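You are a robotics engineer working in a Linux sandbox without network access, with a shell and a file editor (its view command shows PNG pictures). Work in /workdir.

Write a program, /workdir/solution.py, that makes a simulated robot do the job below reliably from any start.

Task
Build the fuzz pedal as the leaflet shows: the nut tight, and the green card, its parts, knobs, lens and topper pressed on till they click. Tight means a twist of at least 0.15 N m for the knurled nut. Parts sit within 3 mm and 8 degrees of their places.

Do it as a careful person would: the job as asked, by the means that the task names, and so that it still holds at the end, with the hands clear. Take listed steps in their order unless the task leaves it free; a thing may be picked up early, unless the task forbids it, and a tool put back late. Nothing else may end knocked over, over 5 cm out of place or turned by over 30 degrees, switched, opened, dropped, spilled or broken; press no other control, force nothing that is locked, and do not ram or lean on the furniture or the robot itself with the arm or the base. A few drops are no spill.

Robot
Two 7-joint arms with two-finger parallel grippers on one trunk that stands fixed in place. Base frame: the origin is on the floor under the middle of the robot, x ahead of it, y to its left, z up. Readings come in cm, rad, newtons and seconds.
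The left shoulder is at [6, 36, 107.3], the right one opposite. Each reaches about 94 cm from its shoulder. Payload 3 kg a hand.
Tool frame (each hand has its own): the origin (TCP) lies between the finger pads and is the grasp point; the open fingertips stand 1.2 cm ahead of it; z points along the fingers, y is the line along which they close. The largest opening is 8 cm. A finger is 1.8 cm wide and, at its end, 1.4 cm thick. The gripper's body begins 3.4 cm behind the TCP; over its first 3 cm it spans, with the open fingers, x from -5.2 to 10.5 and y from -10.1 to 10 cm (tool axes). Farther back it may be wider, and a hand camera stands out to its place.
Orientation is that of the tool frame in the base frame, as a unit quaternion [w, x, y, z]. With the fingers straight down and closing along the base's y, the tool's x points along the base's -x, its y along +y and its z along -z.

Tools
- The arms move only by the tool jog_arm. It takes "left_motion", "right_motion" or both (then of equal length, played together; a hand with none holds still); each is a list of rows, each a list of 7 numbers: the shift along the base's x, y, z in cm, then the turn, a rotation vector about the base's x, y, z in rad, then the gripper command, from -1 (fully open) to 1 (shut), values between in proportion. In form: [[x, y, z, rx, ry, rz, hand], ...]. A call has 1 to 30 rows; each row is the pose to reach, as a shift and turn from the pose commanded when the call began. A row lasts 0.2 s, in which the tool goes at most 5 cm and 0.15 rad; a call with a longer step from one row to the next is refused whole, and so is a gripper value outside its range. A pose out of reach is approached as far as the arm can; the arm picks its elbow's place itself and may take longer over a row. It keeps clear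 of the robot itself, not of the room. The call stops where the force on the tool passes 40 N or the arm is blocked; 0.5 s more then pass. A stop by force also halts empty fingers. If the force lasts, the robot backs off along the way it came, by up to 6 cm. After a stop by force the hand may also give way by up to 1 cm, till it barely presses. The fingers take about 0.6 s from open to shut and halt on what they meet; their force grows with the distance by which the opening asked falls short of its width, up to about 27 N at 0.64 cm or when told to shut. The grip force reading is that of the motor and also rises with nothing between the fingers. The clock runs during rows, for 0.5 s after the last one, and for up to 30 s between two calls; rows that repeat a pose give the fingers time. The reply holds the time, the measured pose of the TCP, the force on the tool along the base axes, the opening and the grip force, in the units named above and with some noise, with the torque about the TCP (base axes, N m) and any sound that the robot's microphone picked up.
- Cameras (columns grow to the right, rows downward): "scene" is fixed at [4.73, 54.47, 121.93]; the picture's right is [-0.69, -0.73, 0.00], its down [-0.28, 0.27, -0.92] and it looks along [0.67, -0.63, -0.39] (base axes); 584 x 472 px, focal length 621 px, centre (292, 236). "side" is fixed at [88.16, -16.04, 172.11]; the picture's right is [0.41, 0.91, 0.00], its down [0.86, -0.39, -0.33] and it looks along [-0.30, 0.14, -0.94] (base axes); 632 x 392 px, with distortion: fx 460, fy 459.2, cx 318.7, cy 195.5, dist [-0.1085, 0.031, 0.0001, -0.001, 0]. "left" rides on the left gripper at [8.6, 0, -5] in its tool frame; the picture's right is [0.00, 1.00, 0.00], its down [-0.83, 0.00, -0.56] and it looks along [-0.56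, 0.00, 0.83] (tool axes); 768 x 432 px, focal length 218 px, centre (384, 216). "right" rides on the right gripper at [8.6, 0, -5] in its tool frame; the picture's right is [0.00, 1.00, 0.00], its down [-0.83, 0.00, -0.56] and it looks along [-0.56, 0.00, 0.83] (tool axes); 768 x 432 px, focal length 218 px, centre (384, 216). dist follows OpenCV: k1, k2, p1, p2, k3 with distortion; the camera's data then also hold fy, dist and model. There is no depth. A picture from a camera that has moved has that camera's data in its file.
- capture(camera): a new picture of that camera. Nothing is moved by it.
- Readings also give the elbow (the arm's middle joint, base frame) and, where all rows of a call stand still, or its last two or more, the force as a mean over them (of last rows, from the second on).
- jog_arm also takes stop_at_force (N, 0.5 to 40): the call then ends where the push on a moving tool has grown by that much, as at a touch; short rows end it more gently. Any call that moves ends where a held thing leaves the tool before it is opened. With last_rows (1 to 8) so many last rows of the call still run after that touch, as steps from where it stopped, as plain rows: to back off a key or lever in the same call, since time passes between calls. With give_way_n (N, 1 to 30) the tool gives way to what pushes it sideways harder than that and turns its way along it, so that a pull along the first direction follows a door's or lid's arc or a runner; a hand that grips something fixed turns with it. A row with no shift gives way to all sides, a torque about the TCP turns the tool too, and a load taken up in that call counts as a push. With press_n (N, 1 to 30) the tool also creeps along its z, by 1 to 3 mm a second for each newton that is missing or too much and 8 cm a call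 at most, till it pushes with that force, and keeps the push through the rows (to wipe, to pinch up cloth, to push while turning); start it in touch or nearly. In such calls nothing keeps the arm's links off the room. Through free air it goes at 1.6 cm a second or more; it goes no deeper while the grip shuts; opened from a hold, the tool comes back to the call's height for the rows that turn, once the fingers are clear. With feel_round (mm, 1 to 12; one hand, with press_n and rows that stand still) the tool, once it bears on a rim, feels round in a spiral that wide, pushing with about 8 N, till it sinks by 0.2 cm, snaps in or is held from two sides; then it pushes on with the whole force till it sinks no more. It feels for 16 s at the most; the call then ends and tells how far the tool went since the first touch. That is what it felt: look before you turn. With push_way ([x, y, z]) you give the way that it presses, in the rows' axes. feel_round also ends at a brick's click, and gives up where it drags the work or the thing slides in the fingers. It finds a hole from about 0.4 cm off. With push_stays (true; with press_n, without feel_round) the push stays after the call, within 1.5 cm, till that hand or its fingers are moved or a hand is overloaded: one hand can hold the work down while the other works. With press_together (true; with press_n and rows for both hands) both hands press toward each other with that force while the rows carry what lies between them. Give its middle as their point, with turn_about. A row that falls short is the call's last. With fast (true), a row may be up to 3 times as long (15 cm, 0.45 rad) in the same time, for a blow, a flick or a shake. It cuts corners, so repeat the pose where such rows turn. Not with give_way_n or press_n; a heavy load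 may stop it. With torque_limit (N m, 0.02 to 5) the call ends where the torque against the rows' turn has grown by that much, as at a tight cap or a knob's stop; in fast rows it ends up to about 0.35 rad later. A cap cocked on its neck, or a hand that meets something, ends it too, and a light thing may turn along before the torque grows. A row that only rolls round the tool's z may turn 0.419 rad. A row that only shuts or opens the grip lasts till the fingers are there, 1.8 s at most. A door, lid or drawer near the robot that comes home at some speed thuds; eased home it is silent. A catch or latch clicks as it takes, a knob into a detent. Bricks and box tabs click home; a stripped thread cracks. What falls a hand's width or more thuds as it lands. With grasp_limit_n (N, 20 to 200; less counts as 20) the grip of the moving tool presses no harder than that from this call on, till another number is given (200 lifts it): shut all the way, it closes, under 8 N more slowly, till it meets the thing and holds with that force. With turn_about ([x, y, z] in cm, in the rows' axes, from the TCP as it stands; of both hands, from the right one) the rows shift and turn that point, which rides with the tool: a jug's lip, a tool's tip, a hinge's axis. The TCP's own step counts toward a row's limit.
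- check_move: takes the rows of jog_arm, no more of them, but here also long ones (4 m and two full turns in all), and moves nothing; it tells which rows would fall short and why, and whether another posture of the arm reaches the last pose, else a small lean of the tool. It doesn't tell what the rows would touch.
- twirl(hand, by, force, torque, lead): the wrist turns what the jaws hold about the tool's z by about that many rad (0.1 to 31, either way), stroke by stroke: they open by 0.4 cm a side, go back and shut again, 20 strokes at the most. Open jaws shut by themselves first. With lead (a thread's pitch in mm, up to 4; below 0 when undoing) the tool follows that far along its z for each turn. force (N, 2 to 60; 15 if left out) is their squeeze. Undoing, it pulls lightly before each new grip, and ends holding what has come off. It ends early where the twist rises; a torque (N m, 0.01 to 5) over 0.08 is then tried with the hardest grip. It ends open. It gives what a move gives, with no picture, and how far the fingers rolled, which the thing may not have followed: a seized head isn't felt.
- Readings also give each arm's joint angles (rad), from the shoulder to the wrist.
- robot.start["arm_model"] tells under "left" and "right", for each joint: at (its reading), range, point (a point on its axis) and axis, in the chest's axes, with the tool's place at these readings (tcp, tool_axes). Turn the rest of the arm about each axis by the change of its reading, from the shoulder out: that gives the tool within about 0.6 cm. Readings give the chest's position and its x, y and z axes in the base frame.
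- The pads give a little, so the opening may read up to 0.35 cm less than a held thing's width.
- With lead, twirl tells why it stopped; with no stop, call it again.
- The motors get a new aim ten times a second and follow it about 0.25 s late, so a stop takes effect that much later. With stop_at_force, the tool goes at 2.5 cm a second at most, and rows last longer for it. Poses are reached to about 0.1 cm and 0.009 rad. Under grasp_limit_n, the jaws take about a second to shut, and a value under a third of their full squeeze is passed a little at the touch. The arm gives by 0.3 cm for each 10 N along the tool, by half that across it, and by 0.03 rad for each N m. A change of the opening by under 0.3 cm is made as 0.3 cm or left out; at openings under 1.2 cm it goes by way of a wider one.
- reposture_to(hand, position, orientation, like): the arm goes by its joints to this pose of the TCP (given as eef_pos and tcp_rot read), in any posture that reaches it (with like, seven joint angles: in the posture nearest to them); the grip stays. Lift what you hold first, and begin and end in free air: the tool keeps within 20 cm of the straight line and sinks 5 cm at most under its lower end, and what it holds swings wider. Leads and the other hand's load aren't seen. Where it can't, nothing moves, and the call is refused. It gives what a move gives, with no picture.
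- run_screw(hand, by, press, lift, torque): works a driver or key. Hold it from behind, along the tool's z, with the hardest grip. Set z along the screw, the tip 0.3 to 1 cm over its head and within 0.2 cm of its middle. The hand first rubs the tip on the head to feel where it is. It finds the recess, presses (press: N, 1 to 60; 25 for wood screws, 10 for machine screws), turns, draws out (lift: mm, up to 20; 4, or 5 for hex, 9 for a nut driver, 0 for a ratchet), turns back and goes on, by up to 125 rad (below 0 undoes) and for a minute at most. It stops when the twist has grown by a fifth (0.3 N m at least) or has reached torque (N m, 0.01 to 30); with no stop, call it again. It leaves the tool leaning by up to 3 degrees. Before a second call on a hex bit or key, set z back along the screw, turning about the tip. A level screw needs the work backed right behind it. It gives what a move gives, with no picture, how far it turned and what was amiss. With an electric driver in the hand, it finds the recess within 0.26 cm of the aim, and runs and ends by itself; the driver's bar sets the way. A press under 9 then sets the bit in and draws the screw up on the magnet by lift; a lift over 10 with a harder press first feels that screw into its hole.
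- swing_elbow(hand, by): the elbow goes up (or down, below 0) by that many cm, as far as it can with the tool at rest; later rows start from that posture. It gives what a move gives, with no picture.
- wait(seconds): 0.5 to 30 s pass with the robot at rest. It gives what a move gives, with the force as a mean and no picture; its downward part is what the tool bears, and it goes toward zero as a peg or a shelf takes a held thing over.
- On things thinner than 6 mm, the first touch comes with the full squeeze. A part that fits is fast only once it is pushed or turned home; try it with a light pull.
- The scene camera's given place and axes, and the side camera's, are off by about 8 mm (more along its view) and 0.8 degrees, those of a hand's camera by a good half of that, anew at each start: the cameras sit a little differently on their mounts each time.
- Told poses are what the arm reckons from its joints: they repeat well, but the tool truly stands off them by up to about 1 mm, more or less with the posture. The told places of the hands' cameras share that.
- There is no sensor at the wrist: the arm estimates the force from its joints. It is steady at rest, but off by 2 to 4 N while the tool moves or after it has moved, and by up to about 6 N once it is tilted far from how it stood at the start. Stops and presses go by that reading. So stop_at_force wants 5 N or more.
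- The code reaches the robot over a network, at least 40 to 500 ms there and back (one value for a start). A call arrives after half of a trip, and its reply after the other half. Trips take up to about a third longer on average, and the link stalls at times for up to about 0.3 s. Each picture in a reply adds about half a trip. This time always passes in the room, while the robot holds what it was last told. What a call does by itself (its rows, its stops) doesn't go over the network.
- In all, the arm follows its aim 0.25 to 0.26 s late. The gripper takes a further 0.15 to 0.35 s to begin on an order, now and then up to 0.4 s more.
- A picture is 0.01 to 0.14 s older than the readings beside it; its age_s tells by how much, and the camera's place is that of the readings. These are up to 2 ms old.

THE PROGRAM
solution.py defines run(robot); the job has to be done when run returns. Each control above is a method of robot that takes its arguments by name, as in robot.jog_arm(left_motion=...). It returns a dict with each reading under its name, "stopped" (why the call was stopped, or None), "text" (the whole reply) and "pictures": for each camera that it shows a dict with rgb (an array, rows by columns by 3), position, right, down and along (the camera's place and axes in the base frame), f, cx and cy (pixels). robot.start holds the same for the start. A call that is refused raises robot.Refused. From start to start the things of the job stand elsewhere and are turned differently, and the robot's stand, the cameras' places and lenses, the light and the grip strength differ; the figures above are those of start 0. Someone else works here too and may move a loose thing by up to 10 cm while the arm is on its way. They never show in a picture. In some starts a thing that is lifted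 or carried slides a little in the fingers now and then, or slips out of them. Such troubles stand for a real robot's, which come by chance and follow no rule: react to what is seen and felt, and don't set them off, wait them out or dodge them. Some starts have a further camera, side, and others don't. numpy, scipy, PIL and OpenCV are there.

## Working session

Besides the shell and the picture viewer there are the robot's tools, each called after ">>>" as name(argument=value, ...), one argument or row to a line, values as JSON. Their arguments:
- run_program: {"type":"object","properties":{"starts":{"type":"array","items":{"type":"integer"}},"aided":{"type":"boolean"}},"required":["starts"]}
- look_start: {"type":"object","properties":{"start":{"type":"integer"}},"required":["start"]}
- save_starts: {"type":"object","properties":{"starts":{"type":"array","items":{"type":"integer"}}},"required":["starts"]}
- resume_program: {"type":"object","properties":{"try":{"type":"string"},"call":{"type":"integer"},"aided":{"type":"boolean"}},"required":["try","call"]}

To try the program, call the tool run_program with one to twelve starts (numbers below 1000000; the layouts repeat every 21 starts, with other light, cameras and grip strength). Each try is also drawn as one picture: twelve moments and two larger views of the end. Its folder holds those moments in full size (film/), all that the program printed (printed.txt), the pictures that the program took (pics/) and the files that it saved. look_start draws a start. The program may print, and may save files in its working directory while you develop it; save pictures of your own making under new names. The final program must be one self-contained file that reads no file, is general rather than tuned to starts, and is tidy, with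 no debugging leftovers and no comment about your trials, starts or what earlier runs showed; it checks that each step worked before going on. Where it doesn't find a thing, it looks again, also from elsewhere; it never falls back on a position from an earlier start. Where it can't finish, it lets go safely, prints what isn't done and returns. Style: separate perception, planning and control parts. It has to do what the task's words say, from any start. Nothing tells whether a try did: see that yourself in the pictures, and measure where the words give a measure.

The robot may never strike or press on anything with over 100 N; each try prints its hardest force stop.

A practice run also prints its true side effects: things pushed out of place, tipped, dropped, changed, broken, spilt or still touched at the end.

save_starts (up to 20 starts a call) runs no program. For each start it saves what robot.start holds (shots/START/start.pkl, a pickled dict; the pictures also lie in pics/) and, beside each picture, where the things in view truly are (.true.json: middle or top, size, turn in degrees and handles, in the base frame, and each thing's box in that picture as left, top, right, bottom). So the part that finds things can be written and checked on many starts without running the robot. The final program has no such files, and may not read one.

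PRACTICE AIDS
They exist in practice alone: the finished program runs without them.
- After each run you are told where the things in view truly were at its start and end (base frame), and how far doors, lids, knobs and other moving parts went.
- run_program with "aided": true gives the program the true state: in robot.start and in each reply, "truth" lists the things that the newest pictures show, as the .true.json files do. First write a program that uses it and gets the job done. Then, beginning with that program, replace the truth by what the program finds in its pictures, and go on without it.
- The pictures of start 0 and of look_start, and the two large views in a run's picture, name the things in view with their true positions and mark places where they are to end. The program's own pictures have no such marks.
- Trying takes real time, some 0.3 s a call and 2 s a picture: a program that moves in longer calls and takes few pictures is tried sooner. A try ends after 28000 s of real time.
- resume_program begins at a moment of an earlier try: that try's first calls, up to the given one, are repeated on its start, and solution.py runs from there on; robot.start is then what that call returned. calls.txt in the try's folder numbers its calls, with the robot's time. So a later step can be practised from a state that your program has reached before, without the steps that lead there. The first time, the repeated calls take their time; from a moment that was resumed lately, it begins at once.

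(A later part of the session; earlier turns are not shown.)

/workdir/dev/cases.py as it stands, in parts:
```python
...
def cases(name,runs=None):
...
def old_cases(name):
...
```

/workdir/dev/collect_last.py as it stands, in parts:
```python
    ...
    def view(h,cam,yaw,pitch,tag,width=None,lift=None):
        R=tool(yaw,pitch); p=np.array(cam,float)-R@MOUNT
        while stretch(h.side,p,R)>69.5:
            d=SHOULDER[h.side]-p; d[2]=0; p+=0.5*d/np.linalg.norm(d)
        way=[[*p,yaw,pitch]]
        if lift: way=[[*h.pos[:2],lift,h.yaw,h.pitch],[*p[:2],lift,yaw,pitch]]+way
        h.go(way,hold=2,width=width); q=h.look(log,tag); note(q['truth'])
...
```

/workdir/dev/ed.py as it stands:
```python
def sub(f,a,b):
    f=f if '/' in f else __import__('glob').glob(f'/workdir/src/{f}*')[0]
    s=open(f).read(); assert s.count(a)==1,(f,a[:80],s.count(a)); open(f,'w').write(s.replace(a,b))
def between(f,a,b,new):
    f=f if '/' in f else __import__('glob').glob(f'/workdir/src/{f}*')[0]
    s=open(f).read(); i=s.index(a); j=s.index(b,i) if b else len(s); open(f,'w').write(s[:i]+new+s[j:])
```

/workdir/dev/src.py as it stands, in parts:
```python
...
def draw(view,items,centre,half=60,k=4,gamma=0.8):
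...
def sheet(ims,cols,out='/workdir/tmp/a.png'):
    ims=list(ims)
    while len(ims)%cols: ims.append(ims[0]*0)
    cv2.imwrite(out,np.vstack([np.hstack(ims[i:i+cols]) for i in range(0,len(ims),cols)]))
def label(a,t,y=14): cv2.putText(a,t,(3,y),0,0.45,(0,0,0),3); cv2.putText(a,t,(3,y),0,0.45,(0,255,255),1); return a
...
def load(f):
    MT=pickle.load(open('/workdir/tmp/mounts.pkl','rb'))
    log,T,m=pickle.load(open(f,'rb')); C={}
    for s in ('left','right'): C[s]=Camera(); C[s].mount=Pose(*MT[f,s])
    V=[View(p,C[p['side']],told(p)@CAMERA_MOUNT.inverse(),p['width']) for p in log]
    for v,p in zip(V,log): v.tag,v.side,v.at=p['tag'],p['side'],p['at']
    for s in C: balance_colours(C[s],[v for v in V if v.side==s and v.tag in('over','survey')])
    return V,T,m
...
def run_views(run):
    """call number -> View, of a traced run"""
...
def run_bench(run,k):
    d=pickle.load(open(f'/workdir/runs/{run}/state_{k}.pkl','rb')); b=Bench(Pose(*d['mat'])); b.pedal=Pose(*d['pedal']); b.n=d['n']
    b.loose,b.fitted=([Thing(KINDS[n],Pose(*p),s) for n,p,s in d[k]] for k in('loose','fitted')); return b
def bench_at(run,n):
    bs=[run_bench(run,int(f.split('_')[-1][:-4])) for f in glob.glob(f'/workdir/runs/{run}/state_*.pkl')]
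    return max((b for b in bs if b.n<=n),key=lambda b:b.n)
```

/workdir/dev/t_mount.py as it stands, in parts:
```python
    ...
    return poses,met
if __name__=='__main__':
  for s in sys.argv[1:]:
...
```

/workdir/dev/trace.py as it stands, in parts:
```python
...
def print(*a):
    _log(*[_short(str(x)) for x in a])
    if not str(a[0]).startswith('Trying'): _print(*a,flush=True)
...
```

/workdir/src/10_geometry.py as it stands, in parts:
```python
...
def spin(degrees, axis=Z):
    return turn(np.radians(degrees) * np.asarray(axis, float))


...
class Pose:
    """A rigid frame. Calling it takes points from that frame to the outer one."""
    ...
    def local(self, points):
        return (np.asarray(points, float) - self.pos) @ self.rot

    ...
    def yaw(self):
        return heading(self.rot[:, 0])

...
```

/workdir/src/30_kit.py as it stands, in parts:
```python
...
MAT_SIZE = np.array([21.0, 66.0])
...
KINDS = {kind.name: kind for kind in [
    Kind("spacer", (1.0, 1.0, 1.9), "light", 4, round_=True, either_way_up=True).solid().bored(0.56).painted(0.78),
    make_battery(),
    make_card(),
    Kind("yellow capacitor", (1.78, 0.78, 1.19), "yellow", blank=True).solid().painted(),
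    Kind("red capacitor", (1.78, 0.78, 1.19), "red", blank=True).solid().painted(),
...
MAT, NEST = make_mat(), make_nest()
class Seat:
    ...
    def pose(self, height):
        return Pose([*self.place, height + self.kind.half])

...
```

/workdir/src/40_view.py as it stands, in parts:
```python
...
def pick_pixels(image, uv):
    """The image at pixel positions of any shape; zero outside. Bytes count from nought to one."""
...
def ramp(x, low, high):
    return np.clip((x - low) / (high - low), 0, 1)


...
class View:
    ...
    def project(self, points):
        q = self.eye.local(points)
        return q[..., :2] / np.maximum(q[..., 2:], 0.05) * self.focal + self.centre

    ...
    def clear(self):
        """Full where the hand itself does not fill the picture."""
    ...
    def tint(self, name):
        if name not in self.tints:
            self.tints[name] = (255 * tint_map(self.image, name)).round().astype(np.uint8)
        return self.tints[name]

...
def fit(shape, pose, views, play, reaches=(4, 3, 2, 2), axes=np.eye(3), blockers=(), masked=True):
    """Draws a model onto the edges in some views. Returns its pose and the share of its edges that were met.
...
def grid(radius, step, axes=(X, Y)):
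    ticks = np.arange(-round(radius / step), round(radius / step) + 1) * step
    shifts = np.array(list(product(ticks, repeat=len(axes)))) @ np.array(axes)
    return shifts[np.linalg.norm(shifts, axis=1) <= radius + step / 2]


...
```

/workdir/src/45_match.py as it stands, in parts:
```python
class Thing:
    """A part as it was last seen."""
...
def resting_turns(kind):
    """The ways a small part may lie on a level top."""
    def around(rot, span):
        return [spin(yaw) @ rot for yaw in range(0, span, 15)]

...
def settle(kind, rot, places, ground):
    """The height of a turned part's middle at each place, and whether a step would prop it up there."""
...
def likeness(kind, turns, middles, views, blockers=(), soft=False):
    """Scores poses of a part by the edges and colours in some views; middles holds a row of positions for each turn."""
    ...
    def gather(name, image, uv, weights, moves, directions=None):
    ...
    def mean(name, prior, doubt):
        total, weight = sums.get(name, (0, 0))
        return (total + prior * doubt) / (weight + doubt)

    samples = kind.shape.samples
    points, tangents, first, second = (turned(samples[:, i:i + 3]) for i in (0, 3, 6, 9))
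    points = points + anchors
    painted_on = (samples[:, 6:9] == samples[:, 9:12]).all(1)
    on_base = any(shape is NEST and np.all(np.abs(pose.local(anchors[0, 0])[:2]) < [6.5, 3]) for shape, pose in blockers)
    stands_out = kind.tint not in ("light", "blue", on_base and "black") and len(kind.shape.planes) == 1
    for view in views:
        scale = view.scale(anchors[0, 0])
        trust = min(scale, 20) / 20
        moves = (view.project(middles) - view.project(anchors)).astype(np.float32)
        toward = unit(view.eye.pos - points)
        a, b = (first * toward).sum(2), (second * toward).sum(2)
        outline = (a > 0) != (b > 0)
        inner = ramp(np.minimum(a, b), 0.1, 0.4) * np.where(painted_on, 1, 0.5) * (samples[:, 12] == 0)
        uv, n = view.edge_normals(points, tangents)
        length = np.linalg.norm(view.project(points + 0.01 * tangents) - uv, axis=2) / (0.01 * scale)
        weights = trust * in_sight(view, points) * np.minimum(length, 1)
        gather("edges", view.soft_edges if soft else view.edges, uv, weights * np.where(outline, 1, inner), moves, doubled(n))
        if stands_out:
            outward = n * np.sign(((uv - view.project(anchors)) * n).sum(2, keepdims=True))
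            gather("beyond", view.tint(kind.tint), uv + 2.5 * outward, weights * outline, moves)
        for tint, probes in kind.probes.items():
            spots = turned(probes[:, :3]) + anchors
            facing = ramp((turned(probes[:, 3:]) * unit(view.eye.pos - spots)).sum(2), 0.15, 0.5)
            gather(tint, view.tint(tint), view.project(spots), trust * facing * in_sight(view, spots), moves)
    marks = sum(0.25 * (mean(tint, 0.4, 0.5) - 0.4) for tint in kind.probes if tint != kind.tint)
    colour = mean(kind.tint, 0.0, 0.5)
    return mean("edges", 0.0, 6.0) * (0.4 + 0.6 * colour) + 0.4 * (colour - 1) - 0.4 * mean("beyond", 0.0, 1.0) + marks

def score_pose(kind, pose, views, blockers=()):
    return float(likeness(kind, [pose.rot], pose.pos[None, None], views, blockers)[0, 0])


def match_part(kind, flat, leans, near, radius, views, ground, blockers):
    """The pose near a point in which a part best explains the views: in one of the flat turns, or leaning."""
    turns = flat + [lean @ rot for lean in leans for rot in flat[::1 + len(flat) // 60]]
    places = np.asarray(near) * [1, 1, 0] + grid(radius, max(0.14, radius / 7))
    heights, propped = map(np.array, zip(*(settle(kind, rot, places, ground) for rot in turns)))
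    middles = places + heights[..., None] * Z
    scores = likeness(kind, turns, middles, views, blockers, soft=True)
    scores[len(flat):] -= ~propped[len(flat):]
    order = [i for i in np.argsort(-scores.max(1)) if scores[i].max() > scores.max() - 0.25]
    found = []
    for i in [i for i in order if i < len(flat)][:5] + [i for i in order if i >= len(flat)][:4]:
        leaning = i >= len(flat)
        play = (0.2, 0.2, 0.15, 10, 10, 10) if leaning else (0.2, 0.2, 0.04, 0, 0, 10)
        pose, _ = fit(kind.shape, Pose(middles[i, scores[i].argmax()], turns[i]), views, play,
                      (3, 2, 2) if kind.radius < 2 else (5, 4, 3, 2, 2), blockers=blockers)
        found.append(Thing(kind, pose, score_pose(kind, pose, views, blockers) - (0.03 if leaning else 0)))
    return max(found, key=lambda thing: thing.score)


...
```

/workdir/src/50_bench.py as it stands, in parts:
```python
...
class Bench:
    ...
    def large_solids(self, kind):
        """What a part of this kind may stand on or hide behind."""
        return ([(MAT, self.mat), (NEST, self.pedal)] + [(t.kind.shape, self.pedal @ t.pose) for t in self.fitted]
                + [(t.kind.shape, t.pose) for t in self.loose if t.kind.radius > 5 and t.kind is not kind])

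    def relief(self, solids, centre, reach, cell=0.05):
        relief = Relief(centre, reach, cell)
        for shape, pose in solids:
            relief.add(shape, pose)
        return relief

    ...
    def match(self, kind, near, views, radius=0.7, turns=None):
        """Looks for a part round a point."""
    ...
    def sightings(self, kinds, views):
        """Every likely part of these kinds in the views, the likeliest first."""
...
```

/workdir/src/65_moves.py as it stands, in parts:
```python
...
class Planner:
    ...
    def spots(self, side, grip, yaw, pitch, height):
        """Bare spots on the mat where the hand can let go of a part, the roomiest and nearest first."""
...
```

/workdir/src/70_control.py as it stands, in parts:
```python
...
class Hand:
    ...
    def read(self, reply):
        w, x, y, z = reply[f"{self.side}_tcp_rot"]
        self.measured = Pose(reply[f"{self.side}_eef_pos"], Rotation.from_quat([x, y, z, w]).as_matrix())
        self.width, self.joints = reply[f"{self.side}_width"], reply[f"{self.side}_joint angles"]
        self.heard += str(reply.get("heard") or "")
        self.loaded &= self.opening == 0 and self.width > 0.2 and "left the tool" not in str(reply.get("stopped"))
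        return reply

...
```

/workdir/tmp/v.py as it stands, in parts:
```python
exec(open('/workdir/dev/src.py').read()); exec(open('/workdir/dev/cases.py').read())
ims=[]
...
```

View /workdir/tmp/a.png

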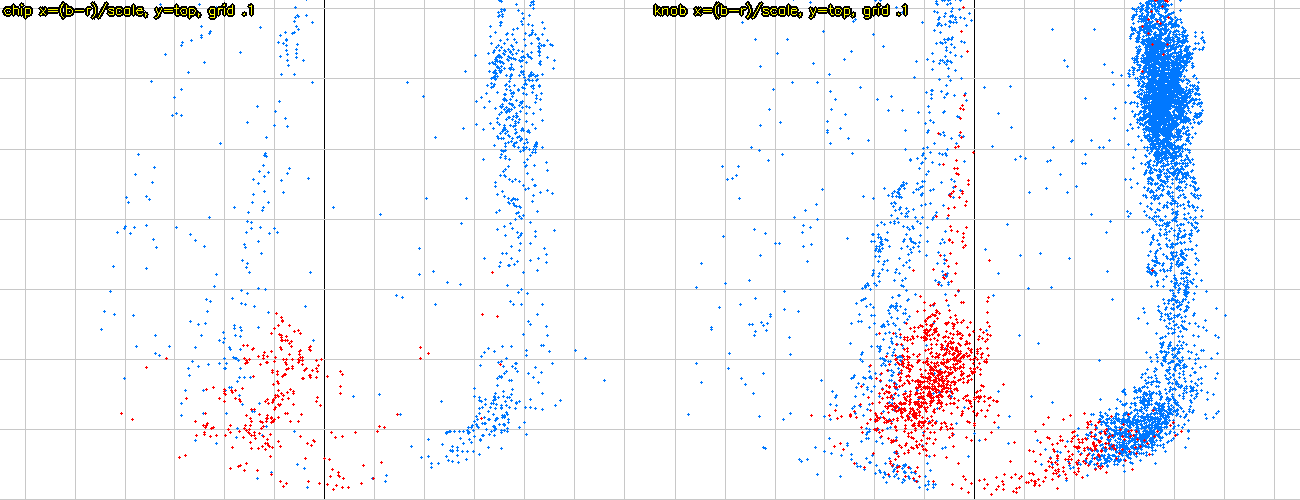

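```bash
cd /workdir; cat > dev/t_rank.py <<'E'
# survey sightings: score of each true part against the best false one
exec(open('/workdir/dev/src.py').read()); exec(open('/workdir/dev/cases.py').read())
if os.environ.get('X'): exec(open(os.environ['X']).read())
def surveys():
    for d in sorted(glob.glob('/workdir/runs/0[2-9]*_start*/state_0.pkl')):
        run=d.split('/')[-2]
        if not any(run.startswith(r) for r in os.environ.get('R','023,027').split(',')): continue
        V=run_views(run); B=run_bench(run,0); st=int(run.split('start')[1])%21; T=[]
        for f in glob.glob(f'/workdir/shots/{st}/pics/*.true.json')+glob.glob(f'/workdir/shots/{st+21}/pics/*.true.json'):
            j=__import__('json').load(open(f)); j=j['things'] if isinstance(j,dict) else j
            T+=[t for t in j if not any(np.linalg.norm(np.subtract(t['centre'],u['centre']))<.3 for u in T)]
        yield run,[V[n] for n in V.list if n<=B.n][2:],T,B
if __name__=='__main__':
  names=sys.argv[1].split(','); R={n:[] for n in names}
  for run,S,T,B in surveys():
    B.loose=[t for t in B.loose if t.kind.radius>5]
    for n in names:
        k=KINDS[n]; F=B.sightings([k],S); mine=[np.array(t['centre']) for t in T if n.split()[-1] in t['name']]; others=[np.array(t['centre']) for t in T]
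        true=[max([f.score for f in F if np.linalg.norm(f.pose.pos-c)<.6],default=-1) for c in mine]
        false=[f for f in F if all(np.linalg.norm((f.pose.pos-c)[:2])>.9 for c in others)][:1]
        R[n].append((min(true,default=1),false[0].score if false else -1))
        if R[n][-1][0]<max(.2,R[n][-1][1]+.1): print(' ',run,n,np.round(true,2),[(round(f.score,2),B.pedal.local(f.pose.pos).round(1).tolist()) for f in false],flush=True)
  for n in names: r=np.array(R[n]); print(n,'true',np.percentile(r[:,0],[0,10,50]).round(2),'false',np.percentile(r[:,1],[50,90,100]).round(2),'wrong',(r[:,0]<r[:,1]).sum())
E
python3 -c "
import json,glob;print(str(json.load(open(glob.glob('/workdir/shots/3/pics/*.true.json')[0])))[:300])"
cat > tmp/x1.py <<'E'
exec(open('/workdir/src/45_match.py').read().replace('and len(kind.shape.planes) == 1','and len(kind.shape.planes) == 1 and kind.tint!="black"'))
E
cat > tmp/x2.py <<'E'
_tm=tint_map
def tint_map(image,name):
    if name!='ink': return _tm(image,name)
    r,g,b=cv2.split(image); top=np.maximum(np.maximum(r,g),b)
    return _tm(image,'black')*ramp((b-r)/(top+.06),.22,.1)*ramp(top/(cv2.morphologyEx(top,cv2.MORPH_CLOSE,np.ones((55,55),np.uint8))+.01),.8,.6)
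exec(open('/workdir/src/45_match.py').read().replace('gather("beyond", view.tint(kind.tint)','gather("beyond", view.tint("ink" if kind.tint=="black" else kind.tint)'))
E
(python3 dev/t_rank.py chip,knob > tmp/o0.txt; X=tmp/x2.py python3 dev/t_rank.py chip,knob > tmp/o2.txt ) & X=tmp/x1.py python3 dev/t_rank.py chip,knob > tmp/o1.txt; wait; tail -n 30 tmp/o[012].txt
```

```text
{'time_s': 0.0, 'things': [{'name': 'pedal battery', 'centre': [72.5, 18.0, 75.9], 'size': [2.6, 4.8, 1.8], 'yaw': -12.0, 'tilt': 0, 'foot_top_z': [75.0, 76.7], 'box': [359, 299, 378, 317]}, {'name': 'board spacer', 'centre': [56.4, 28.2, 75.9], 'size': [1.0, 1.0, 1.9], 'yaw': -35.0, 'tilt': 0, 'foo
==> tmp/o0.txt <==
  023_start0 knob [0.66 0.68 0.16] [(0.19, [-1.6, -0.3, 1.2])]
  023_start10 chip [-1] [(0.29, [-1.8, -1.3, 1.3])]
  023_start10 knob [0.44 0.8  0.14] [(0.25, [-1.9, -0.7, 1.2])]
  023_start4 knob [0.73 0.34 0.64] [(0.24, [-1.5, -0.3, 1.2])]
  023_start6 chip [0.25] [(0.17, [-13.6, -43.5, -0.6])]
  027_start15 chip [0.29] [(0.23, [-1.6, -0.7, 0.7])]
  027_start16 chip [0.2] [(0.15, [-1.6, -1.1, 1.1])]
  027_start16 knob [0.81 0.64 0.2 ] [(0.09, [-1.9, -0.7, 1.2])]
  027_start17 chip [0.18] [(0.22, [-2.3, -0.5, 1.3])]
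  027_start17 knob [0.72 0.1  0.81] [(0.15, [-1.5, -0.6, 1.2])]
  027_start18 chip [0.27] [(0.18, [-2.4, 0.6, 1.3])]
  027_start20 chip [0.15] [(0.28, [-1.6, -0.6, 0.7])]
  027_start4 chip [0.28] [(0.18, [1.7, -0.7, 0.7])]
chip true [-1.    0.17  0.34] false [0.18 0.25 0.29] wrong 3
knob true [0.1  0.15 0.45] false [0.18 0.24 0.25] wrong 3

==> tmp/o1.txt <==
  023_start0 knob [0.71 0.71 0.23] [(0.23, [-13.9, -42.2, -0.1])]
  023_start10 chip [-1] [(0.29, [-1.8, -1.3, 1.3])]
  023_start10 knob [0.57 0.8  0.34] [(0.25, [-1.9, -0.7, 1.2])]
  023_start8 chip [0.34] [(0.37, [-11.0, -13.6, -0.6])]
  027_start15 chip [0.35] [(0.28, [-14.0, -43.2, -0.6])]
  027_start17 knob [0.73 0.32 0.83] [(0.32, [-14.1, -42.5, -0.3])]
  027_start18 chip [0.29] [(0.24, [-13.7, -42.8, -0.6])]
  027_start20 chip [0.18] [(0.28, [-1.6, -0.6, 0.7])]
chip true [-1.    0.27  0.47] false [0.27 0.29 0.37] wrong 3
knob true [0.23 0.34 0.51] false [0.22 0.27 0.32] wrong 2

==> tmp/o2.txt <==
  023_start0 knob [0.68 0.7  0.16] [(0.19, [-1.6, -0.3, 1.2])]
  023_start10 chip [-1] [(0.29, [-1.8, -1.3, 1.3])]
  023_start10 knob [0.44 0.8  0.14] [(0.25, [-1.9, -0.7, 1.2])]
  027_start15 chip [0.31] [(0.23, [-1.6, -0.7, 0.7])]
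  027_start17 chip [0.23] [(0.22, [-2.3, -0.5, 1.3])]
  027_start17 knob [0.73 0.15 0.81] [(0.15, [14.0, 7.8, -0.1])]
  027_start18 chip [0.28] [(0.18, [-2.4, 0.6, 1.3])]
  027_start20 chip [0.16] [(0.28, [-1.6, -0.6, 0.7])]
chip true [-1.    0.22  0.35] false [0.18 0.25 0.29] wrong 2
knob true [0.14 0.16 0.45] false [0.18 0.24 0.25] wrong 2
```

```bash
cd /workdir; python3 - <<'E'
exec(open('/workdir/dev/ed.py').read())
sub('45','''    on_base = any(shape is NEST and np.all(np.abs(pose.local(anchors[0, 0])[:2]) < [6.5, 3]) for shape, pose in blockers)
    stands_out = kind.tint not in ("light", "blue", on_base and "black") and len(kind.shape.planes) == 1
''','''    stands_out = kind.tint not in ("light", "blue", "black") and len(kind.shape.planes) == 1
''')
E
cat > tmp/v.py <<'E'
exec(open('/workdir/dev/src.py').read()); import re
for run in ('027_start20','027_start18','027_start17','027_start4'):
    V=run_views(run)
    for l in open(V.run+'/trace.txt'):
        m=re.match(r'\[(\d+)\]  NOT (.*?) \((.*?)\) yaw.* s(\S+) v(\d)',l)
        if m:
            n=int(m[1]); B=bench_at(run,n); vs=[V[i] for i in [i for i in V.list if i<=n][-int(m[5]):]]; p=B.pedal(eval(m[3])); th=B.match(KINDS[m[2]],p,vs,.8)
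            print(run,n,m[2],B.pedal.local(th.pose.pos).round(1),m[4],f'-> {th.score:.2f} t{th.pose.tilt:.0f}',[round(B.match(KINDS[m[2]],p,[v],.8).score,2) for v in vs]); V.clear()
E
python3 tmp/v.py; python3 dev/t_cases.py chip,knob
```

```text
027_start20 340 chip [-2.2 -0.2  2.8] 0.05 -> 0.04 t90 [0.07, 0.37, 0.11]
027_start20 349 chip [-11.3 -11.6   0.4] 0.04 -> 0.19 t90 [0.24, 0.46, 0.18]
027_start20 360 chip [-11.3 -11.7   0. ] -0.08 -> 0.21 t90 [0.2, 0.25]
027_start20 394 chip [-2.9  0.5  2.8] 0.06 -> 0.13 t180 [0.35, 0.12, 0.07]
027_start20 401 chip [-13.4 -42.   -0.6] -0.22 -> -0.23 t0 [-0.18, -0.27]
027_start20 410 chip [ 1.7 -1.4  4. ] 0.03 -> 0.09 t0 [0.21, 0.13, 0.15]
027_start20 442 chip [-2.2 -1.   4. ] -0.02 -> -0.05 t180 [0.03, 0.24, 0.36]
027_start20 451 chip [ 0.5 -0.1  4.2] 0.15 -> 0.15 t0 [0.25, 0.23, 0.25]
027_start20 461 chip [3.5 0.7 4.2] 0.13 -> 0.13 t0 [0.28, 0.19, 0.2]
027_start20 489 chip [ 0.4 -0.8  4. ] -0.02 -> -0.03 t180 [0.28, 0.01, 0.16]
027_start20 499 chip [ 5.2 -0.1  2.8] 0.11 -> 0.07 t180 [0.18, 0.17, 0.22]
027_start20 525 chip [-2.5  2.2  2.8] -0.01 -> -0.04 t90 [-0.14, 0.01]
027_start20 537 chip [-1.9  1.8  3.1] 0.10 -> -0.02 t180 [0.18, 0.06, 0.17]
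027_start20 543 chip [-1.5 14.3  4.2] -0.06 -> -0.30 t180 [-0.11, -0.27]
027_start20 575 chip [-6.2  0.5  2.8] 0.09 -> -0.05 t90 [0.38, 0.19, 0.14]
027_start20 585 chip [-0.8  1.2  3.1] 0.12 -> 0.06 t90 [0.39, 0.3, 0.23]
027_start20 615 chip [2.9 1.3 2.8] 0.08 -> 0.06 t90 [0.24, 0.11, 0.14]
027_start20 625 chip [3.1 1.3 2.8] 0.05 -> 0.04 t90 [0.28, 0.2, 0.1]
027_start20 631 chip [ 2.9 -3.4  2.8] -0.30 -> -0.24 t180 [-0.04, -0.21]
027_start18 339 chip [-2.3  0.7  2.8] 0.18 -> 0.11 t90 [0.03, 0.14, 0.18]
027_start18 349 chip [-3.   1.3  2.8] 0.03 -> 0.05 t90 [0.15, 0.14, 0.08]
027_start18 384 chip [-2.  -0.9  3.9] 0.06 -> -0.05 t90 [0.15, 0.04, 0.31]
027_start18 391 chip [-11.5  -1.1  -0.6] -0.11 -> -0.14 t0 [-0.13, -0.13]
027_start18 400 chip [-12.7  -7.1  -0.6] -0.25 -> -0.22 t0 [-0.25, -0.18]
027_start17 730 knob [ 4.5 -0.9  6.5] -0.02 -> -0.03 t90 [0.08, 0.0]
027_start17 742 knob [4.4 1.  6.5] 0.04 -> -0.01 t90 [0.2, 0.22, 0.08]
027_start4 130 spacer [-9.  37.7 -0.5] 0.02 -> -0.00 t90 [-0.01, -0.01, -0.0]
027_start4 141 spacer [-8.7 37.7 -0.1] 0.03 -> 0.00 t0 [-0.02, -0.01, -0.01]
  chip 027_start16 [9.6 0.6 0.4] t0 s0.38 d0.05 y0 t0 | s0.26 d0.18 y10 t0 | s0.36 d0.13 y0 t0
  chip 027_start17 [ 12.5 -14.   -0.6] t90 s0.44 d0.07 y0 t0 | s0.59 d0.44 y0 t0 | s0.69 d0.09 y0 t0
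  chip 027_start20 [-11.1 -11.8  -0. ] t90 s0.17 d0.11 y0 t44 | s0.18 d0.30 y0 t49 | s0.28 d0.17 y0 t49
  chip 017_start10 [ 10.3 -17.1   0.4] t0 s0.44 d0.07 y1 t0 | s0.31 d0.31 y9 t0 | s0.43 d0.25 y7 t0
  chip 018_start58 [9.6 0.6 0.4] t0 s0.49 d0.10 y0 t0 | s0.36 d0.04 y5 t0 | s0.37 d0.10 y9 t0
chip 21 score min/10/50 [0.17 0.25 0.48] [0.18 0.31 0.44] [0.28 0.37 0.58] d90 [0.14 0.3  0.17] yaw90 [0.7 4.7 1.1] 0.47s
  knob 017_start8 [ -5.9 -15.    0.7] t0 s0.75 d0.13 y0 t0 | s-0.39 d1.04 y0 t90 | s-0.37 d0.79 y0 t90
  knob 018_start48 [-11.5 -19.9  -0.1] t86 s0.64 d0.06 y0 t4 | s0.57 d0.29 y0 t34 | s0.68 d0.06 y0 t4
knob 63 score min/10/50 [0.35 0.48 0.65] [-0.39  0.55  0.75] [-0.37  0.58  0.77] d90 [0.13 0.15 0.14] yaw90 [0. 0. 0.] 0.46s
```

```bash
cd /workdir; python3 - <<'E'
exec(open('/workdir/dev/ed.py').read())
between('45','    if not kind.round:\n        rolls','    turns = around(np.eye(3), 360) if kind.keyed','''    if not kind.round:
        two_faced = kind.blank or kind.either_way_up
        turns = [rot for roll in range(0, 180 if two_faced else 360, 90) for rot in around(spin(roll, X), 360 if kind.keyed else 180)]
        return turns + [rot for end in (90, -90)[:1 + kind.keyed] for rot in around(spin(end, Y), 180 if two_faced else 360)]
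''')
between('45','''        pose, _ = fit(kind.shape, Pose(middles[i, scores[i].argmax()], turns[i]), views, play,''','        found.append(Thing','''        pose = Pose(middles[i, scores[i].argmax()], turns[i])
        if kind.radius < 2:
            nearby, places = [spin(by) @ pose.rot for by in ((0,) if kind.round and not leaning else (-5, 0, 5))], pose.pos + grid(0.15, 0.07)
            fine = likeness(kind, nearby, np.tile(places, (len(nearby), 1, 1)), views, blockers)
            turned, place = np.unravel_index(fine.argmax(), fine.shape)
            pose = Pose(places[place], nearby[turned])
        pose, _ = fit(kind.shape, pose, views, play, (2, 2) if kind.radius < 2 else (5, 4, 3, 2, 2), blockers=blockers)
''')
E
python3 dev/t_cases.py chip,capacitor > tmp/o1.txt & cp src/45_match.py tmp/45_new.py; python3 - <<'E'
s=open('/workdir/src/45_match.py').read()
s=s.replace('        if kind.radius < 2:\n            nearby','        if False:\n            nearby').replace('(2, 2) if kind.radius','(3, 2, 2) if kind.radius')
open('/workdir/tmp/x1.py','w').write(s)
E
X=tmp/x1.py python3 dev/t_cases.py chip,capacitor > tmp/o2.txt; wait; cat tmp/o1.txt; echo; cat tmp/o2.txt
```

```text
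  chip 027_start20 [-11.1 -11.8  -0. ] t90 s0.19 d0.23 y0 t0 | s0.11 d0.24 y0 t0 | s0.08 d0.46 y0 t0
  chip 017_start10 [ 10.3 -17.1   0.4] t0 s0.42 d0.07 y0 t0 | s0.30 d0.11 y17 t0 | s0.41 d0.16 y1 t0
chip 21 score min/10/50 [0.19 0.24 0.48] [0.11 0.33 0.44] [0.08 0.4  0.58] d90 [0.17 0.17 0.17] yaw90 [0.7 2.8 2. ] 0.60s
  capacitor 027_start14 [-11.1 -10.2  -0. ] t90 s0.66 d0.06 y0 t1 | s0.53 d0.14 y0 t51 | s0.79 d0.07 y0 t1
  capacitor 027_start15 [-11.6 -20.4  -0.6] t90 s0.24 d0.04 y0 t0 | s-0.14 d0.06 y0 t0 | s-0.14 d0.06 y0 t0
  capacitor 018_start54 [ 12.3 -13.8  -0.1] t90 s-0.30 d0.12 y0 t0 | s-1.00 d0.04 y0 t90 | s-0.28 d0.21 y0 t0
  capacitor 018_start56 [-11.1 -10.3  -0. ] t90 s0.49 d0.11 y0 t4 | s0.55 d0.30 y0 t14 | s0.24 d0.28 y0 t0
  capacitor 018_start58 [-11.4  -1.5  -0.6] t90 s0.47 d0.04 y0 t0 | s0.62 d0.03 y0 t0 | s0.63 d0.06 y0 t10
capacitor 44 score min/10/50 [-0.3   0.39  0.57] [-1.    0.54  0.63] [-0.28  0.54  0.7 ] d90 [0.13 0.14 0.14] yaw90 [0.3 0.3 0.2] 0.24s

  chip 027_start16 [9.6 0.6 0.4] t0 s0.38 d0.05 y0 t0 | s0.26 d0.18 y10 t0 | s0.36 d0.13 y0 t0
  chip 027_start17 [ 12.5 -14.   -0.6] t90 s0.44 d0.07 y0 t0 | s0.59 d0.44 y0 t0 | s0.69 d0.09 y0 t0
  chip 027_start20 [-11.1 -11.8  -0. ] t90 s0.18 d0.30 y0 t0 | s0.10 d0.22 y0 t0 | s0.05 d0.50 y0 t0
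  chip 017_start10 [ 10.3 -17.1   0.4] t0 s0.44 d0.07 y1 t0 | s0.31 d0.31 y9 t0 | s0.43 d0.25 y7 t0
  chip 018_start58 [9.6 0.6 0.4] t0 s0.49 d0.10 y0 t0 | s0.36 d0.04 y5 t0 | s0.37 d0.10 y9 t0
chip 21 score min/10/50 [0.18 0.25 0.48] [0.1  0.31 0.44] [0.05 0.37 0.58] d90 [0.17 0.22 0.18] yaw90 [0.7 4.7 1.1] 0.58s
  capacitor 027_start14 [-11.1 -10.2  -0. ] t90 s0.66 d0.06 y0 t1 | s0.53 d0.17 y0 t51 | s0.77 d0.08 y0 t1
  capacitor 027_start15 [-11.6 -20.4  -0.6] t90 s0.24 d0.05 y0 t0 | s-0.13 d0.07 y0 t0 | s-0.13 d0.07 y0 t0
  capacitor 018_start54 [ 12.3 -13.8  -0.1] t90 s-0.31 d0.12 y0 t0 | s-1.00 d0.04 y0 t90 | s-0.28 d0.25 y0 t0
  capacitor 018_start58 [-11.4  -1.5  -0.6] t90 s0.47 d0.05 y0 t0 | s0.62 d0.03 y0 t0 | s0.63 d0.05 y0 t11
capacitor 44 score min/10/50 [-0.31  0.37  0.57] [-1.    0.53  0.62] [-0.28  0.54  0.7 ] d90 [0.12 0.14 0.12] yaw90 [0.4 0.4 0.1] 0.24s
```

```bash
cd /workdir; cat > tmp/v.py <<'E'
exec(open('/workdir/dev/src.py').read()); exec(open('/workdir/dev/cases.py').read())
ims=[]; k=KINDS['chip']
run,vs,S,t,B=cases('chip',['027_start20'])[0]; c=np.array(t['centre']); sol=B.large_solids(k)
turns=[spin(y)@spin(e,Y) for e in (90,-90) for y in range(0,360,5)]; P=c+grid(.2,.05)
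sc=likeness(k,turns,np.tile(P,(len(turns),1,1)),vs[:4],sol); i,j=np.unravel_index(sc.argmax(),sc.shape); pose=Pose(P[j],turns[i]); print(sc.max(),P[j]-c,i,[round(score_pose(k,pose,[v],sol),2) for v in vs])
G=B.relief(sol,c,3); print(settle(k,pose.rot,P[j][None]+grid(.2,.14),G)[0], B.mat.local(pose(k.skin))[:,0].max())
ims+=[label(draw(u,[(k.shape,pose)],c,30,5),str(u.n)) for u in vs[:4]]
for run,vs,S,t,B in cases('capacitor',['027_start15'])+[x for x in old_cases('capacitor') if '54' in x[0]]:
    c=np.array(t['centre'])
    if t['tilt']==90 and abs(B.mat.local(c)[0])>11:
        for u in (vs*2)[:2]: ims.append(label(draw(u,[],c,30,5),run)); print(run,pick_pixels(u.image,u.project(c)),u.camera.gain*255)
sheet(ims,4)
E
python3 tmp/v.py
```

```text
0.07572066370706224 [0.   0.15 0.  ] 138 [-0.18, 0.04, -0.3, 0.13, -0.22, -0.18, -0.12, -0.33, -0.21]
[75.99 75.99 75.99 75.99 75.99 75.99 75.99 75.99 75.99] -10.555511747989138
027_start15 [1.036 1.016 0.889] [1.181 1.232 1.321]
027_start15 [1.036 1.016 0.889] [1.181 1.232 1.321]
018_start54 [0.57  0.551 0.547] [1.256 1.281 1.371]
018_start54 [0.256 0.051 0.044] [1.256 1.281 1.371]
```

View /workdir/tmp/a.png

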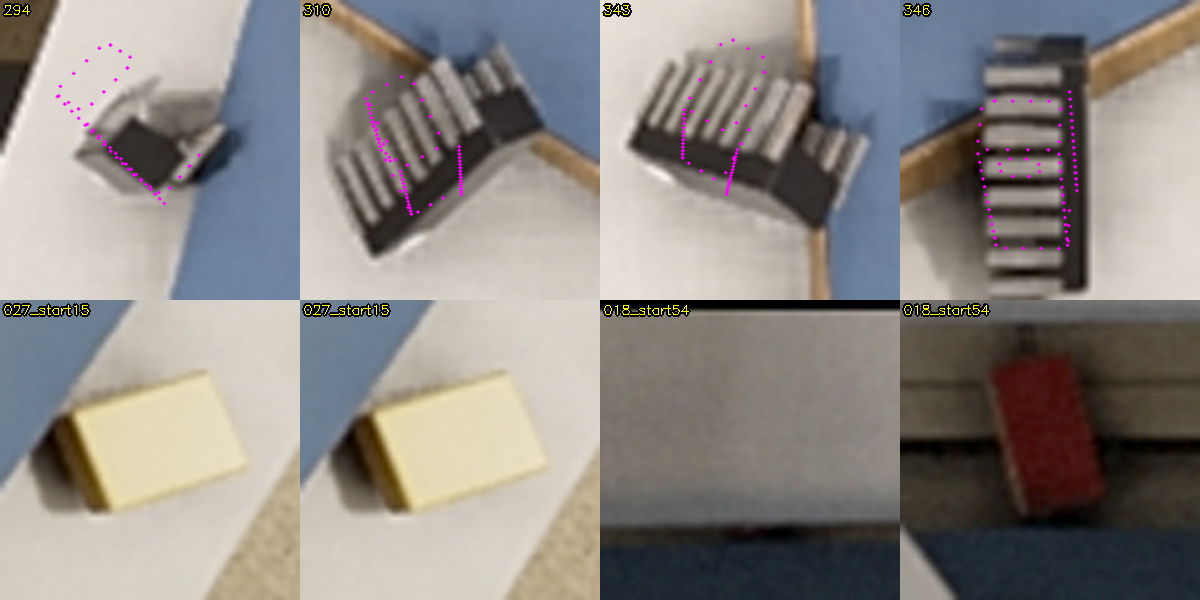

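```bash
cd /workdir; python3 - <<'E'
exec(open('/workdir/dev/ed.py').read())
between('45','def match_part(','def read_pointer','''def leaning_turns(kind, flat, downhill):
    """The ways a part may lean on a step: with a face on the step's edge, or with an edge of its own on the table."""
    along, turns = np.cross(Z, downhill), []
    for rot in flat:
        own = max((np.cross(Z, way) for way in (*rot.T, *-rot.T) if abs(way[2]) < 0.1), key=lambda hinge: hinge @ along)
        hinges = [along] + [own] * int(own @ along < 0.98 and not (kind.round and abs(rot[2, 2]) > 0.9))
        turns += [spin(degrees, hinge) @ rot for hinge in hinges for degrees in (18, 33, 48)]
    return turns


def match_part(kind, flat, leaning, near, radius, views, ground, blockers):
    """The pose near a point in which a part best explains the views: in one of the flat turns, or leaning."""
    places, found = np.asarray(near) * [1, 1, 0] + grid(radius, max(0.14, radius / 7)), []
    for turns, leans in ((flat, False), (leaning, True)):
        starts = []
        for batch in (turns[first:first + 60] for first in range(0, len(turns), 60)):
            heights, propped = map(np.array, zip(*(settle(kind, rot, places, ground) for rot in batch)))
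            middles = places + heights[..., None] * Z
            scores = likeness(kind, batch, middles, views, blockers, soft=True) - (leans & ~propped)
            starts += [(row.max(), Pose(spots[row.argmax()], rot)) for row, spots, rot in zip(scores, middles, batch)]
        starts.sort(key=lambda start: -start[0])
        play = (0.2, 0.2, 0.15, 10, 10, 10) if leans else (0.2, 0.2, 0.04, 0, 0, 10)
        for pose in (pose for score, pose in starts[:5] if score > starts[0][0] - 0.25):
            if kind.radius < 2:
                pose = best_nearby(kind, pose, views, blockers)
            pose, _ = fit(kind.shape, pose, views, play, (2, 2) if kind.radius < 2 else (5, 4, 3, 2, 2), blockers=blockers)
            found.append(Thing(kind, pose, score_pose(kind, pose, views, blockers) - 0.04 * leans))
    return max(found, key=lambda thing: thing.score)


def best_nearby(kind, pose, views, blockers):
    turns, places = [spin(by) @ pose.rot for by in (0, -5, 5)], pose.pos + grid(0.15, 0.07)
    scores = likeness(kind, turns, np.tile(places, (len(turns), 1, 1)), views, blockers)
    turned, place = np.unravel_index(scores.argmax(), scores.shape)
    return Pose(places[place], turns[turned])


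''')
between('50','        offset, leans = self.mat.local','    def recognise','''        offset, flat, leaning = self.mat.local(near)[:2], turns or resting_turns(kind), []
        if turns is None and np.all(np.abs(offset) < MAT_SIZE / 2 + kind.radius + radius / 2):
            for axis in np.flatnonzero(np.abs(offset) > MAT_SIZE / 2 - 0.3 - radius):
                leaning += leaning_turns(kind, flat, self.mat.rot[:, axis] * np.sign(offset[axis]))
        return match_part(kind, flat, leaning, near, radius, views, self.relief(solids, near, kind.radius + radius + 1), solids)

''')
E
python3 dev/t_cases.py chip,capacitor,battery,nut > tmp/o1.txt & python3 dev/t_cases.py knob,spacer,lens,washer > tmp/o2.txt; wait; cat tmp/o1.txt tmp/o2.txt
```

```text
  chip 017_start10 [ 10.3 -17.1   0.4] t0 s0.42 d0.07 y0 t0 | s0.30 d0.11 y17 t0 | s0.41 d0.16 y1 t0
chip 21 score min/10/50 [0.24 0.29 0.48] [0.3  0.33 0.44] [0.36 0.41 0.58] d90 [0.14 0.13 0.16] yaw90 [0.7 2.8 2. ] 1.09s
  capacitor 027_start15 [-11.6 -20.4  -0.6] t90 s0.24 d0.04 y0 t0 | s-0.14 d0.06 y0 t0 | s-0.14 d0.06 y0 t0
  capacitor 018_start54 [ 12.3 -13.8  -0.1] t90 s-0.30 d0.12 y0 t0 | s-1.00 d0.04 y0 t90 | s-0.28 d0.21 y0 t0
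  capacitor 018_start58 [-11.4  -1.5  -0.6] t90 s0.47 d0.04 y0 t0 | s0.62 d0.03 y0 t0 | s0.63 d0.04 y0 t10
capacitor 44 score min/10/50 [-0.3   0.39  0.57] [-1.    0.54  0.65] [-0.28  0.54  0.7 ] d90 [0.13 0.14 0.12] yaw90 [0.3 0.3 0.2] 0.32s
  battery 027_start14 [ 3.4 36.5 -0.1] t0 s0.74 d0.15 y1 t0 | s0.74 d0.23 y1 t0 | s0.73 d0.09 y0 t0
  battery 027_start17 [ 0.4 25.9  0.9] t0 s0.73 d0.15 y1 t0 | s0.47 d0.22 y4 t0 | s0.53 d0.20 y4 t0
  battery 027_start20 [-10.3  23.4   0.9] t0 s0.53 d0.25 y0 t0 | s0.05 d0.85 y4 t49 | s0.28 d0.17 y2 t0
  battery 017_start10 [-5.4 39.7 -0.1] t0 s0.85 d0.13 y1 t0 | s0.82 d0.14 y1 t0 | s0.50 d0.22 y2 t0
  battery 018_start47 [-9.5 28.4  0.9] t0 s0.61 d0.16 y1 t0 | s0.48 d0.23 y1 t0 | s0.50 d0.23 y1 t0
  battery 018_start48 [-1.3 31.5  0.9] t0 s0.56 d0.15 y1 t0 | s0.64 d0.18 y1 t0 | s0.55 d0.30 y6 t0
  battery 018_start54 [-9.3 36.7 -0.1] t0 s0.66 d0.10 y1 t0 | s0.55 d0.30 y6 t0 | s0.51 d0.31 y0 t0
  battery 018_start55 [-3.7 34.7  0.3] t28 s0.72 d0.16 y0 t2 | s0.59 d0.54 y0 t31 | s0.63 d0.20 y0 t3
  battery 018_start59 [ 0.3 25.9  0.9] t0 s0.63 d0.10 y1 t0 | s0.58 d0.29 y0 t0 | s0.61 d0.29 y0 t0
battery 21 score min/10/50 [0.43 0.45 0.66] [0.05 0.47 0.6 ] [0.26 0.48 0.61] d90 [0.22 0.3  0.29] yaw90 [1.1 4.  3.6] 0.74s
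  nut 018_start48 [-11.3 -26.8  -0. ] t31 s0.64 d0.09 y0 t1 | s0.62 d0.09 y0 t13 | s0.60 d0.04 y0 t0
  nut 018_start59 [-11.2 -17.7   0.1] t35 s0.70 d0.07 y0 t1 | s0.47 d0.41 y0 t35 | s0.55 d0.06 y0 t1
nut 21 score min/10/50 [0.52 0.59 0.8 ] [0.45 0.61 0.72] [0.51 0.55 0.8 ] d90 [0.1  0.15 0.11] yaw90 [0. 0. 0.] 0.13s
  knob 027_start17 [  9.4 -32.2   0.7] t0 s0.83 d0.07 y0 t0 | s0.80 d0.31 y0 t15 | s0.80 d0.10 y0 t0
  knob 017_start8 [ -5.9 -15.    0.7] t0 s0.75 d0.12 y0 t0 | s-0.39 d0.91 y0 t90 | s-0.37 d0.85 y0 t90
  knob 018_start43 [-12.   -7.8  -0.3] t0 s0.65 d0.08 y0 t0 | s0.66 d0.31 y0 t15 | s0.75 d0.10 y0 t0
  knob 018_start51 [ -9.9 -27.2   0.7] t0 s0.69 d0.08 y0 t0 | s0.77 d0.19 y0 t16 | s0.85 d0.09 y0 t0
knob 63 score min/10/50 [0.35 0.47 0.65] [-0.39  0.56  0.77] [-0.37  0.6   0.77] d90 [0.13 0.15 0.14] yaw90 [0. 0. 0.] 0.83s
  spacer 027_start16 [12.7 31.4 -0.5] t90 s0.28 d0.03 y0 t0 | s0.45 d0.03 y0 t0 | s0.20 d0.03 y0 t0
  spacer 018_start42 [11.  19.8 -0.1] t0 s0.29 d0.13 y0 t0 | s0.16 d1.19 y0 t0 | s0.18 d1.17 y0 t0
  spacer 018_start51 [11.1 20.4 -0.1] t0 s0.20 d0.12 y0 t0 | s0.15 d0.08 y0 t0 | s0.27 d0.09 y0 t0
spacer 88 score min/10/50 [0.2  0.35 0.57] [0.15 0.46 0.68] [0.18 0.52 0.71] d90 [0.13 0.12 0.12] yaw90 [0. 0. 0.] 0.16s
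  lens 018_start58 [-11.2 -24.7  -0.5] t0 s0.70 d0.04 y0 t0 | s0.51 d0.16 y0 t16 | s0.64 d0.03 y0 t0
lens 21 score min/10/50 [0.43 0.45 0.7 ] [0.45 0.51 0.6 ] [0.58 0.61 0.69] d90 [0.11 0.14 0.1 ] yaw90 [0. 0. 0.] 0.21s
washer 21 score min/10/50 [0.99 0.99 1.08] [0.78 0.84 0.97] [0.91 0.92 1.03] d90 [0.15 0.13 0.16] yaw90 [0. 0. 0.] 0.13s
```

```bash
cd /workdir
python3 - <<'E'
import glob,re,collections,numpy as np
snap=collections.defaultdict(list); D=collections.defaultdict(list)
for d in sorted(glob.glob('/workdir/runs/027_start*/trace.txt')+glob.glob('/workdir/runs/023_start*/trace.txt')):
    cur='';t=''
    for l in open(d):
        if '=====' in l: cur=l.split()[3]
        if ' see ' in l: t=l.split()[-1]
        m=re.search(r'push (\d+) proud (\S+) *(\S*)',l)
        if m: snap[cur+(' '+t if cur in('red','yellow') else '')].append(f'{m[1]}:{m[2]}{"*" if m[3] else ""}')
        m=re.search(r'load.*TRUE d(\[.*?\]) y(\S+) t(\d+)',l)
        if m and cur not in('card','topper'): e=eval(m[1]); D[d.split('/')[-2]].append((round(float(np.linalg.norm(e)),2),cur,int(m[3])))
for k,v in snap.items(): print(k,' '.join(v))
for k,v in D.items(): print(k,sorted(v)[-2:],[x for x in v if 3<x[2]<177])
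E
```

```text
card 20:-0.02* 20:-0.02* 20:0.01* 20:-0.03* 20:0.01* 20:0.00*
red t180 20:0.02 27:0.01 20:0.34 27:0.34 33:0.31 20:0.04 27:0.05
red t0 20:0.04* 20:0.07* 20:0.05* 20:0.04* 20:0.03* 20:0.05*
yellow t157 20:0.23 27:0.24 33:0.22
yellow t180 20:0.03 27:0.05 20:0.04 27:0.05
yellow t0 20:0.04* 20:0.07* 20:0.06* 20:0.04* 20:0.03* 20:0.06*
chip 20:0.08* 20:0.11* 20:0.07* 20:0.10* 20:0.11*
nut 7:0.00 7:0.04 7:0.00 7:0.03 7:0.04
knob 20:0.08* 20:0.12* 20:0.12* 20:0.23 27:0.14* 20:0.25 27:0.11* 20:0.18 27:0.07* 20:0.22 27:0.12* 20:0.11* 20:0.09* 20:0.12* 20:0.24 27:0.11* 20:0.12* 20:0.14* 20:0.13* 20:0.13*
topper 20:0.22* 20:0.37 27:0.24* 20:0.31 27:0.22* 20:0.25* 20:0.35 27:0.23*
lens 20:0.10* 20:0.13* 20:0.07* 20:0.12* 20:0.12*
red t170 20:0.32 27:0.34 33:0.32
023_start0 [(0.22, 'chip', 3), (0.22, 'nut', 1)] [(0.17, 'washer', 5), (0.2, 'nut', 21)]
023_start10 [(0.14, 'washer', 5), (0.24, 'knob', 0)] [(0.14, 'washer', 5)]
023_start11 [(0.33, 'chip', 0), (0.51, 'lens', 0)] []
023_start12 [(0.2, 'knob', 0), (0.33, 'washer', 3)] []
023_start13 [(0.22, 'chip', 3), (0.24, 'cover', 0)] []
023_start2 [(0.3, 'lens', 2), (0.35, 'nut', 0)] [(0.22, 'washer', 7)]
023_start4 [(0.14, 'yellow', 180), (0.17, 'chip', 0)] [(0.14, 'washer', 6)]
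023_start5 [(0.2, 'washer', 4), (0.22, 'lens', 0)] [(0.2, 'washer', 4), (0.1, 'nut', 21)]
023_start6 [(0.22, 'spacer', 0), (0.24, 'spacer', 0)] [(0.14, 'washer', 11)]
023_start8 [(0.17, 'yellow', 180), (0.22, 'spacer', 0)] [(0.17, 'washer', 7)]
023_start9 [(0.2, 'washer', 8), (0.22, 'lens', 0)] [(0.2, 'washer', 8)]
027_start14 [(0.22, 'washer', 11), (0.3, 'yellow', 179)] [(0.22, 'washer', 11)]
027_start15 [(0.0, 'spacer', 0), (0.22, 'spacer', 0)] []
027_start16 [(0.14, 'spacer', 0), (0.14, 'spacer', 0)] []
027_start17 [(0.22, 'spacer', 0), (0.37, 'red', 165)] [(0.37, 'red', 165), (0.1, 'washer', 5)]
027_start18 [(0.22, 'spacer', 0), (0.22, 'yellow', 0)] [(0.17, 'washer', 5)]
027_start19 [(0.22, 'lens', 1), (0.24, 'knob', 0)] [(0.14, 'washer', 10)]
027_start20 [(0.14, 'spacer', 1), (0.14, 'yellow', 0)] []
027_start4 [(0.2, 'nut', 1), (0.22, 'red', 0)] [(0.1, 'washer', 4)]
```

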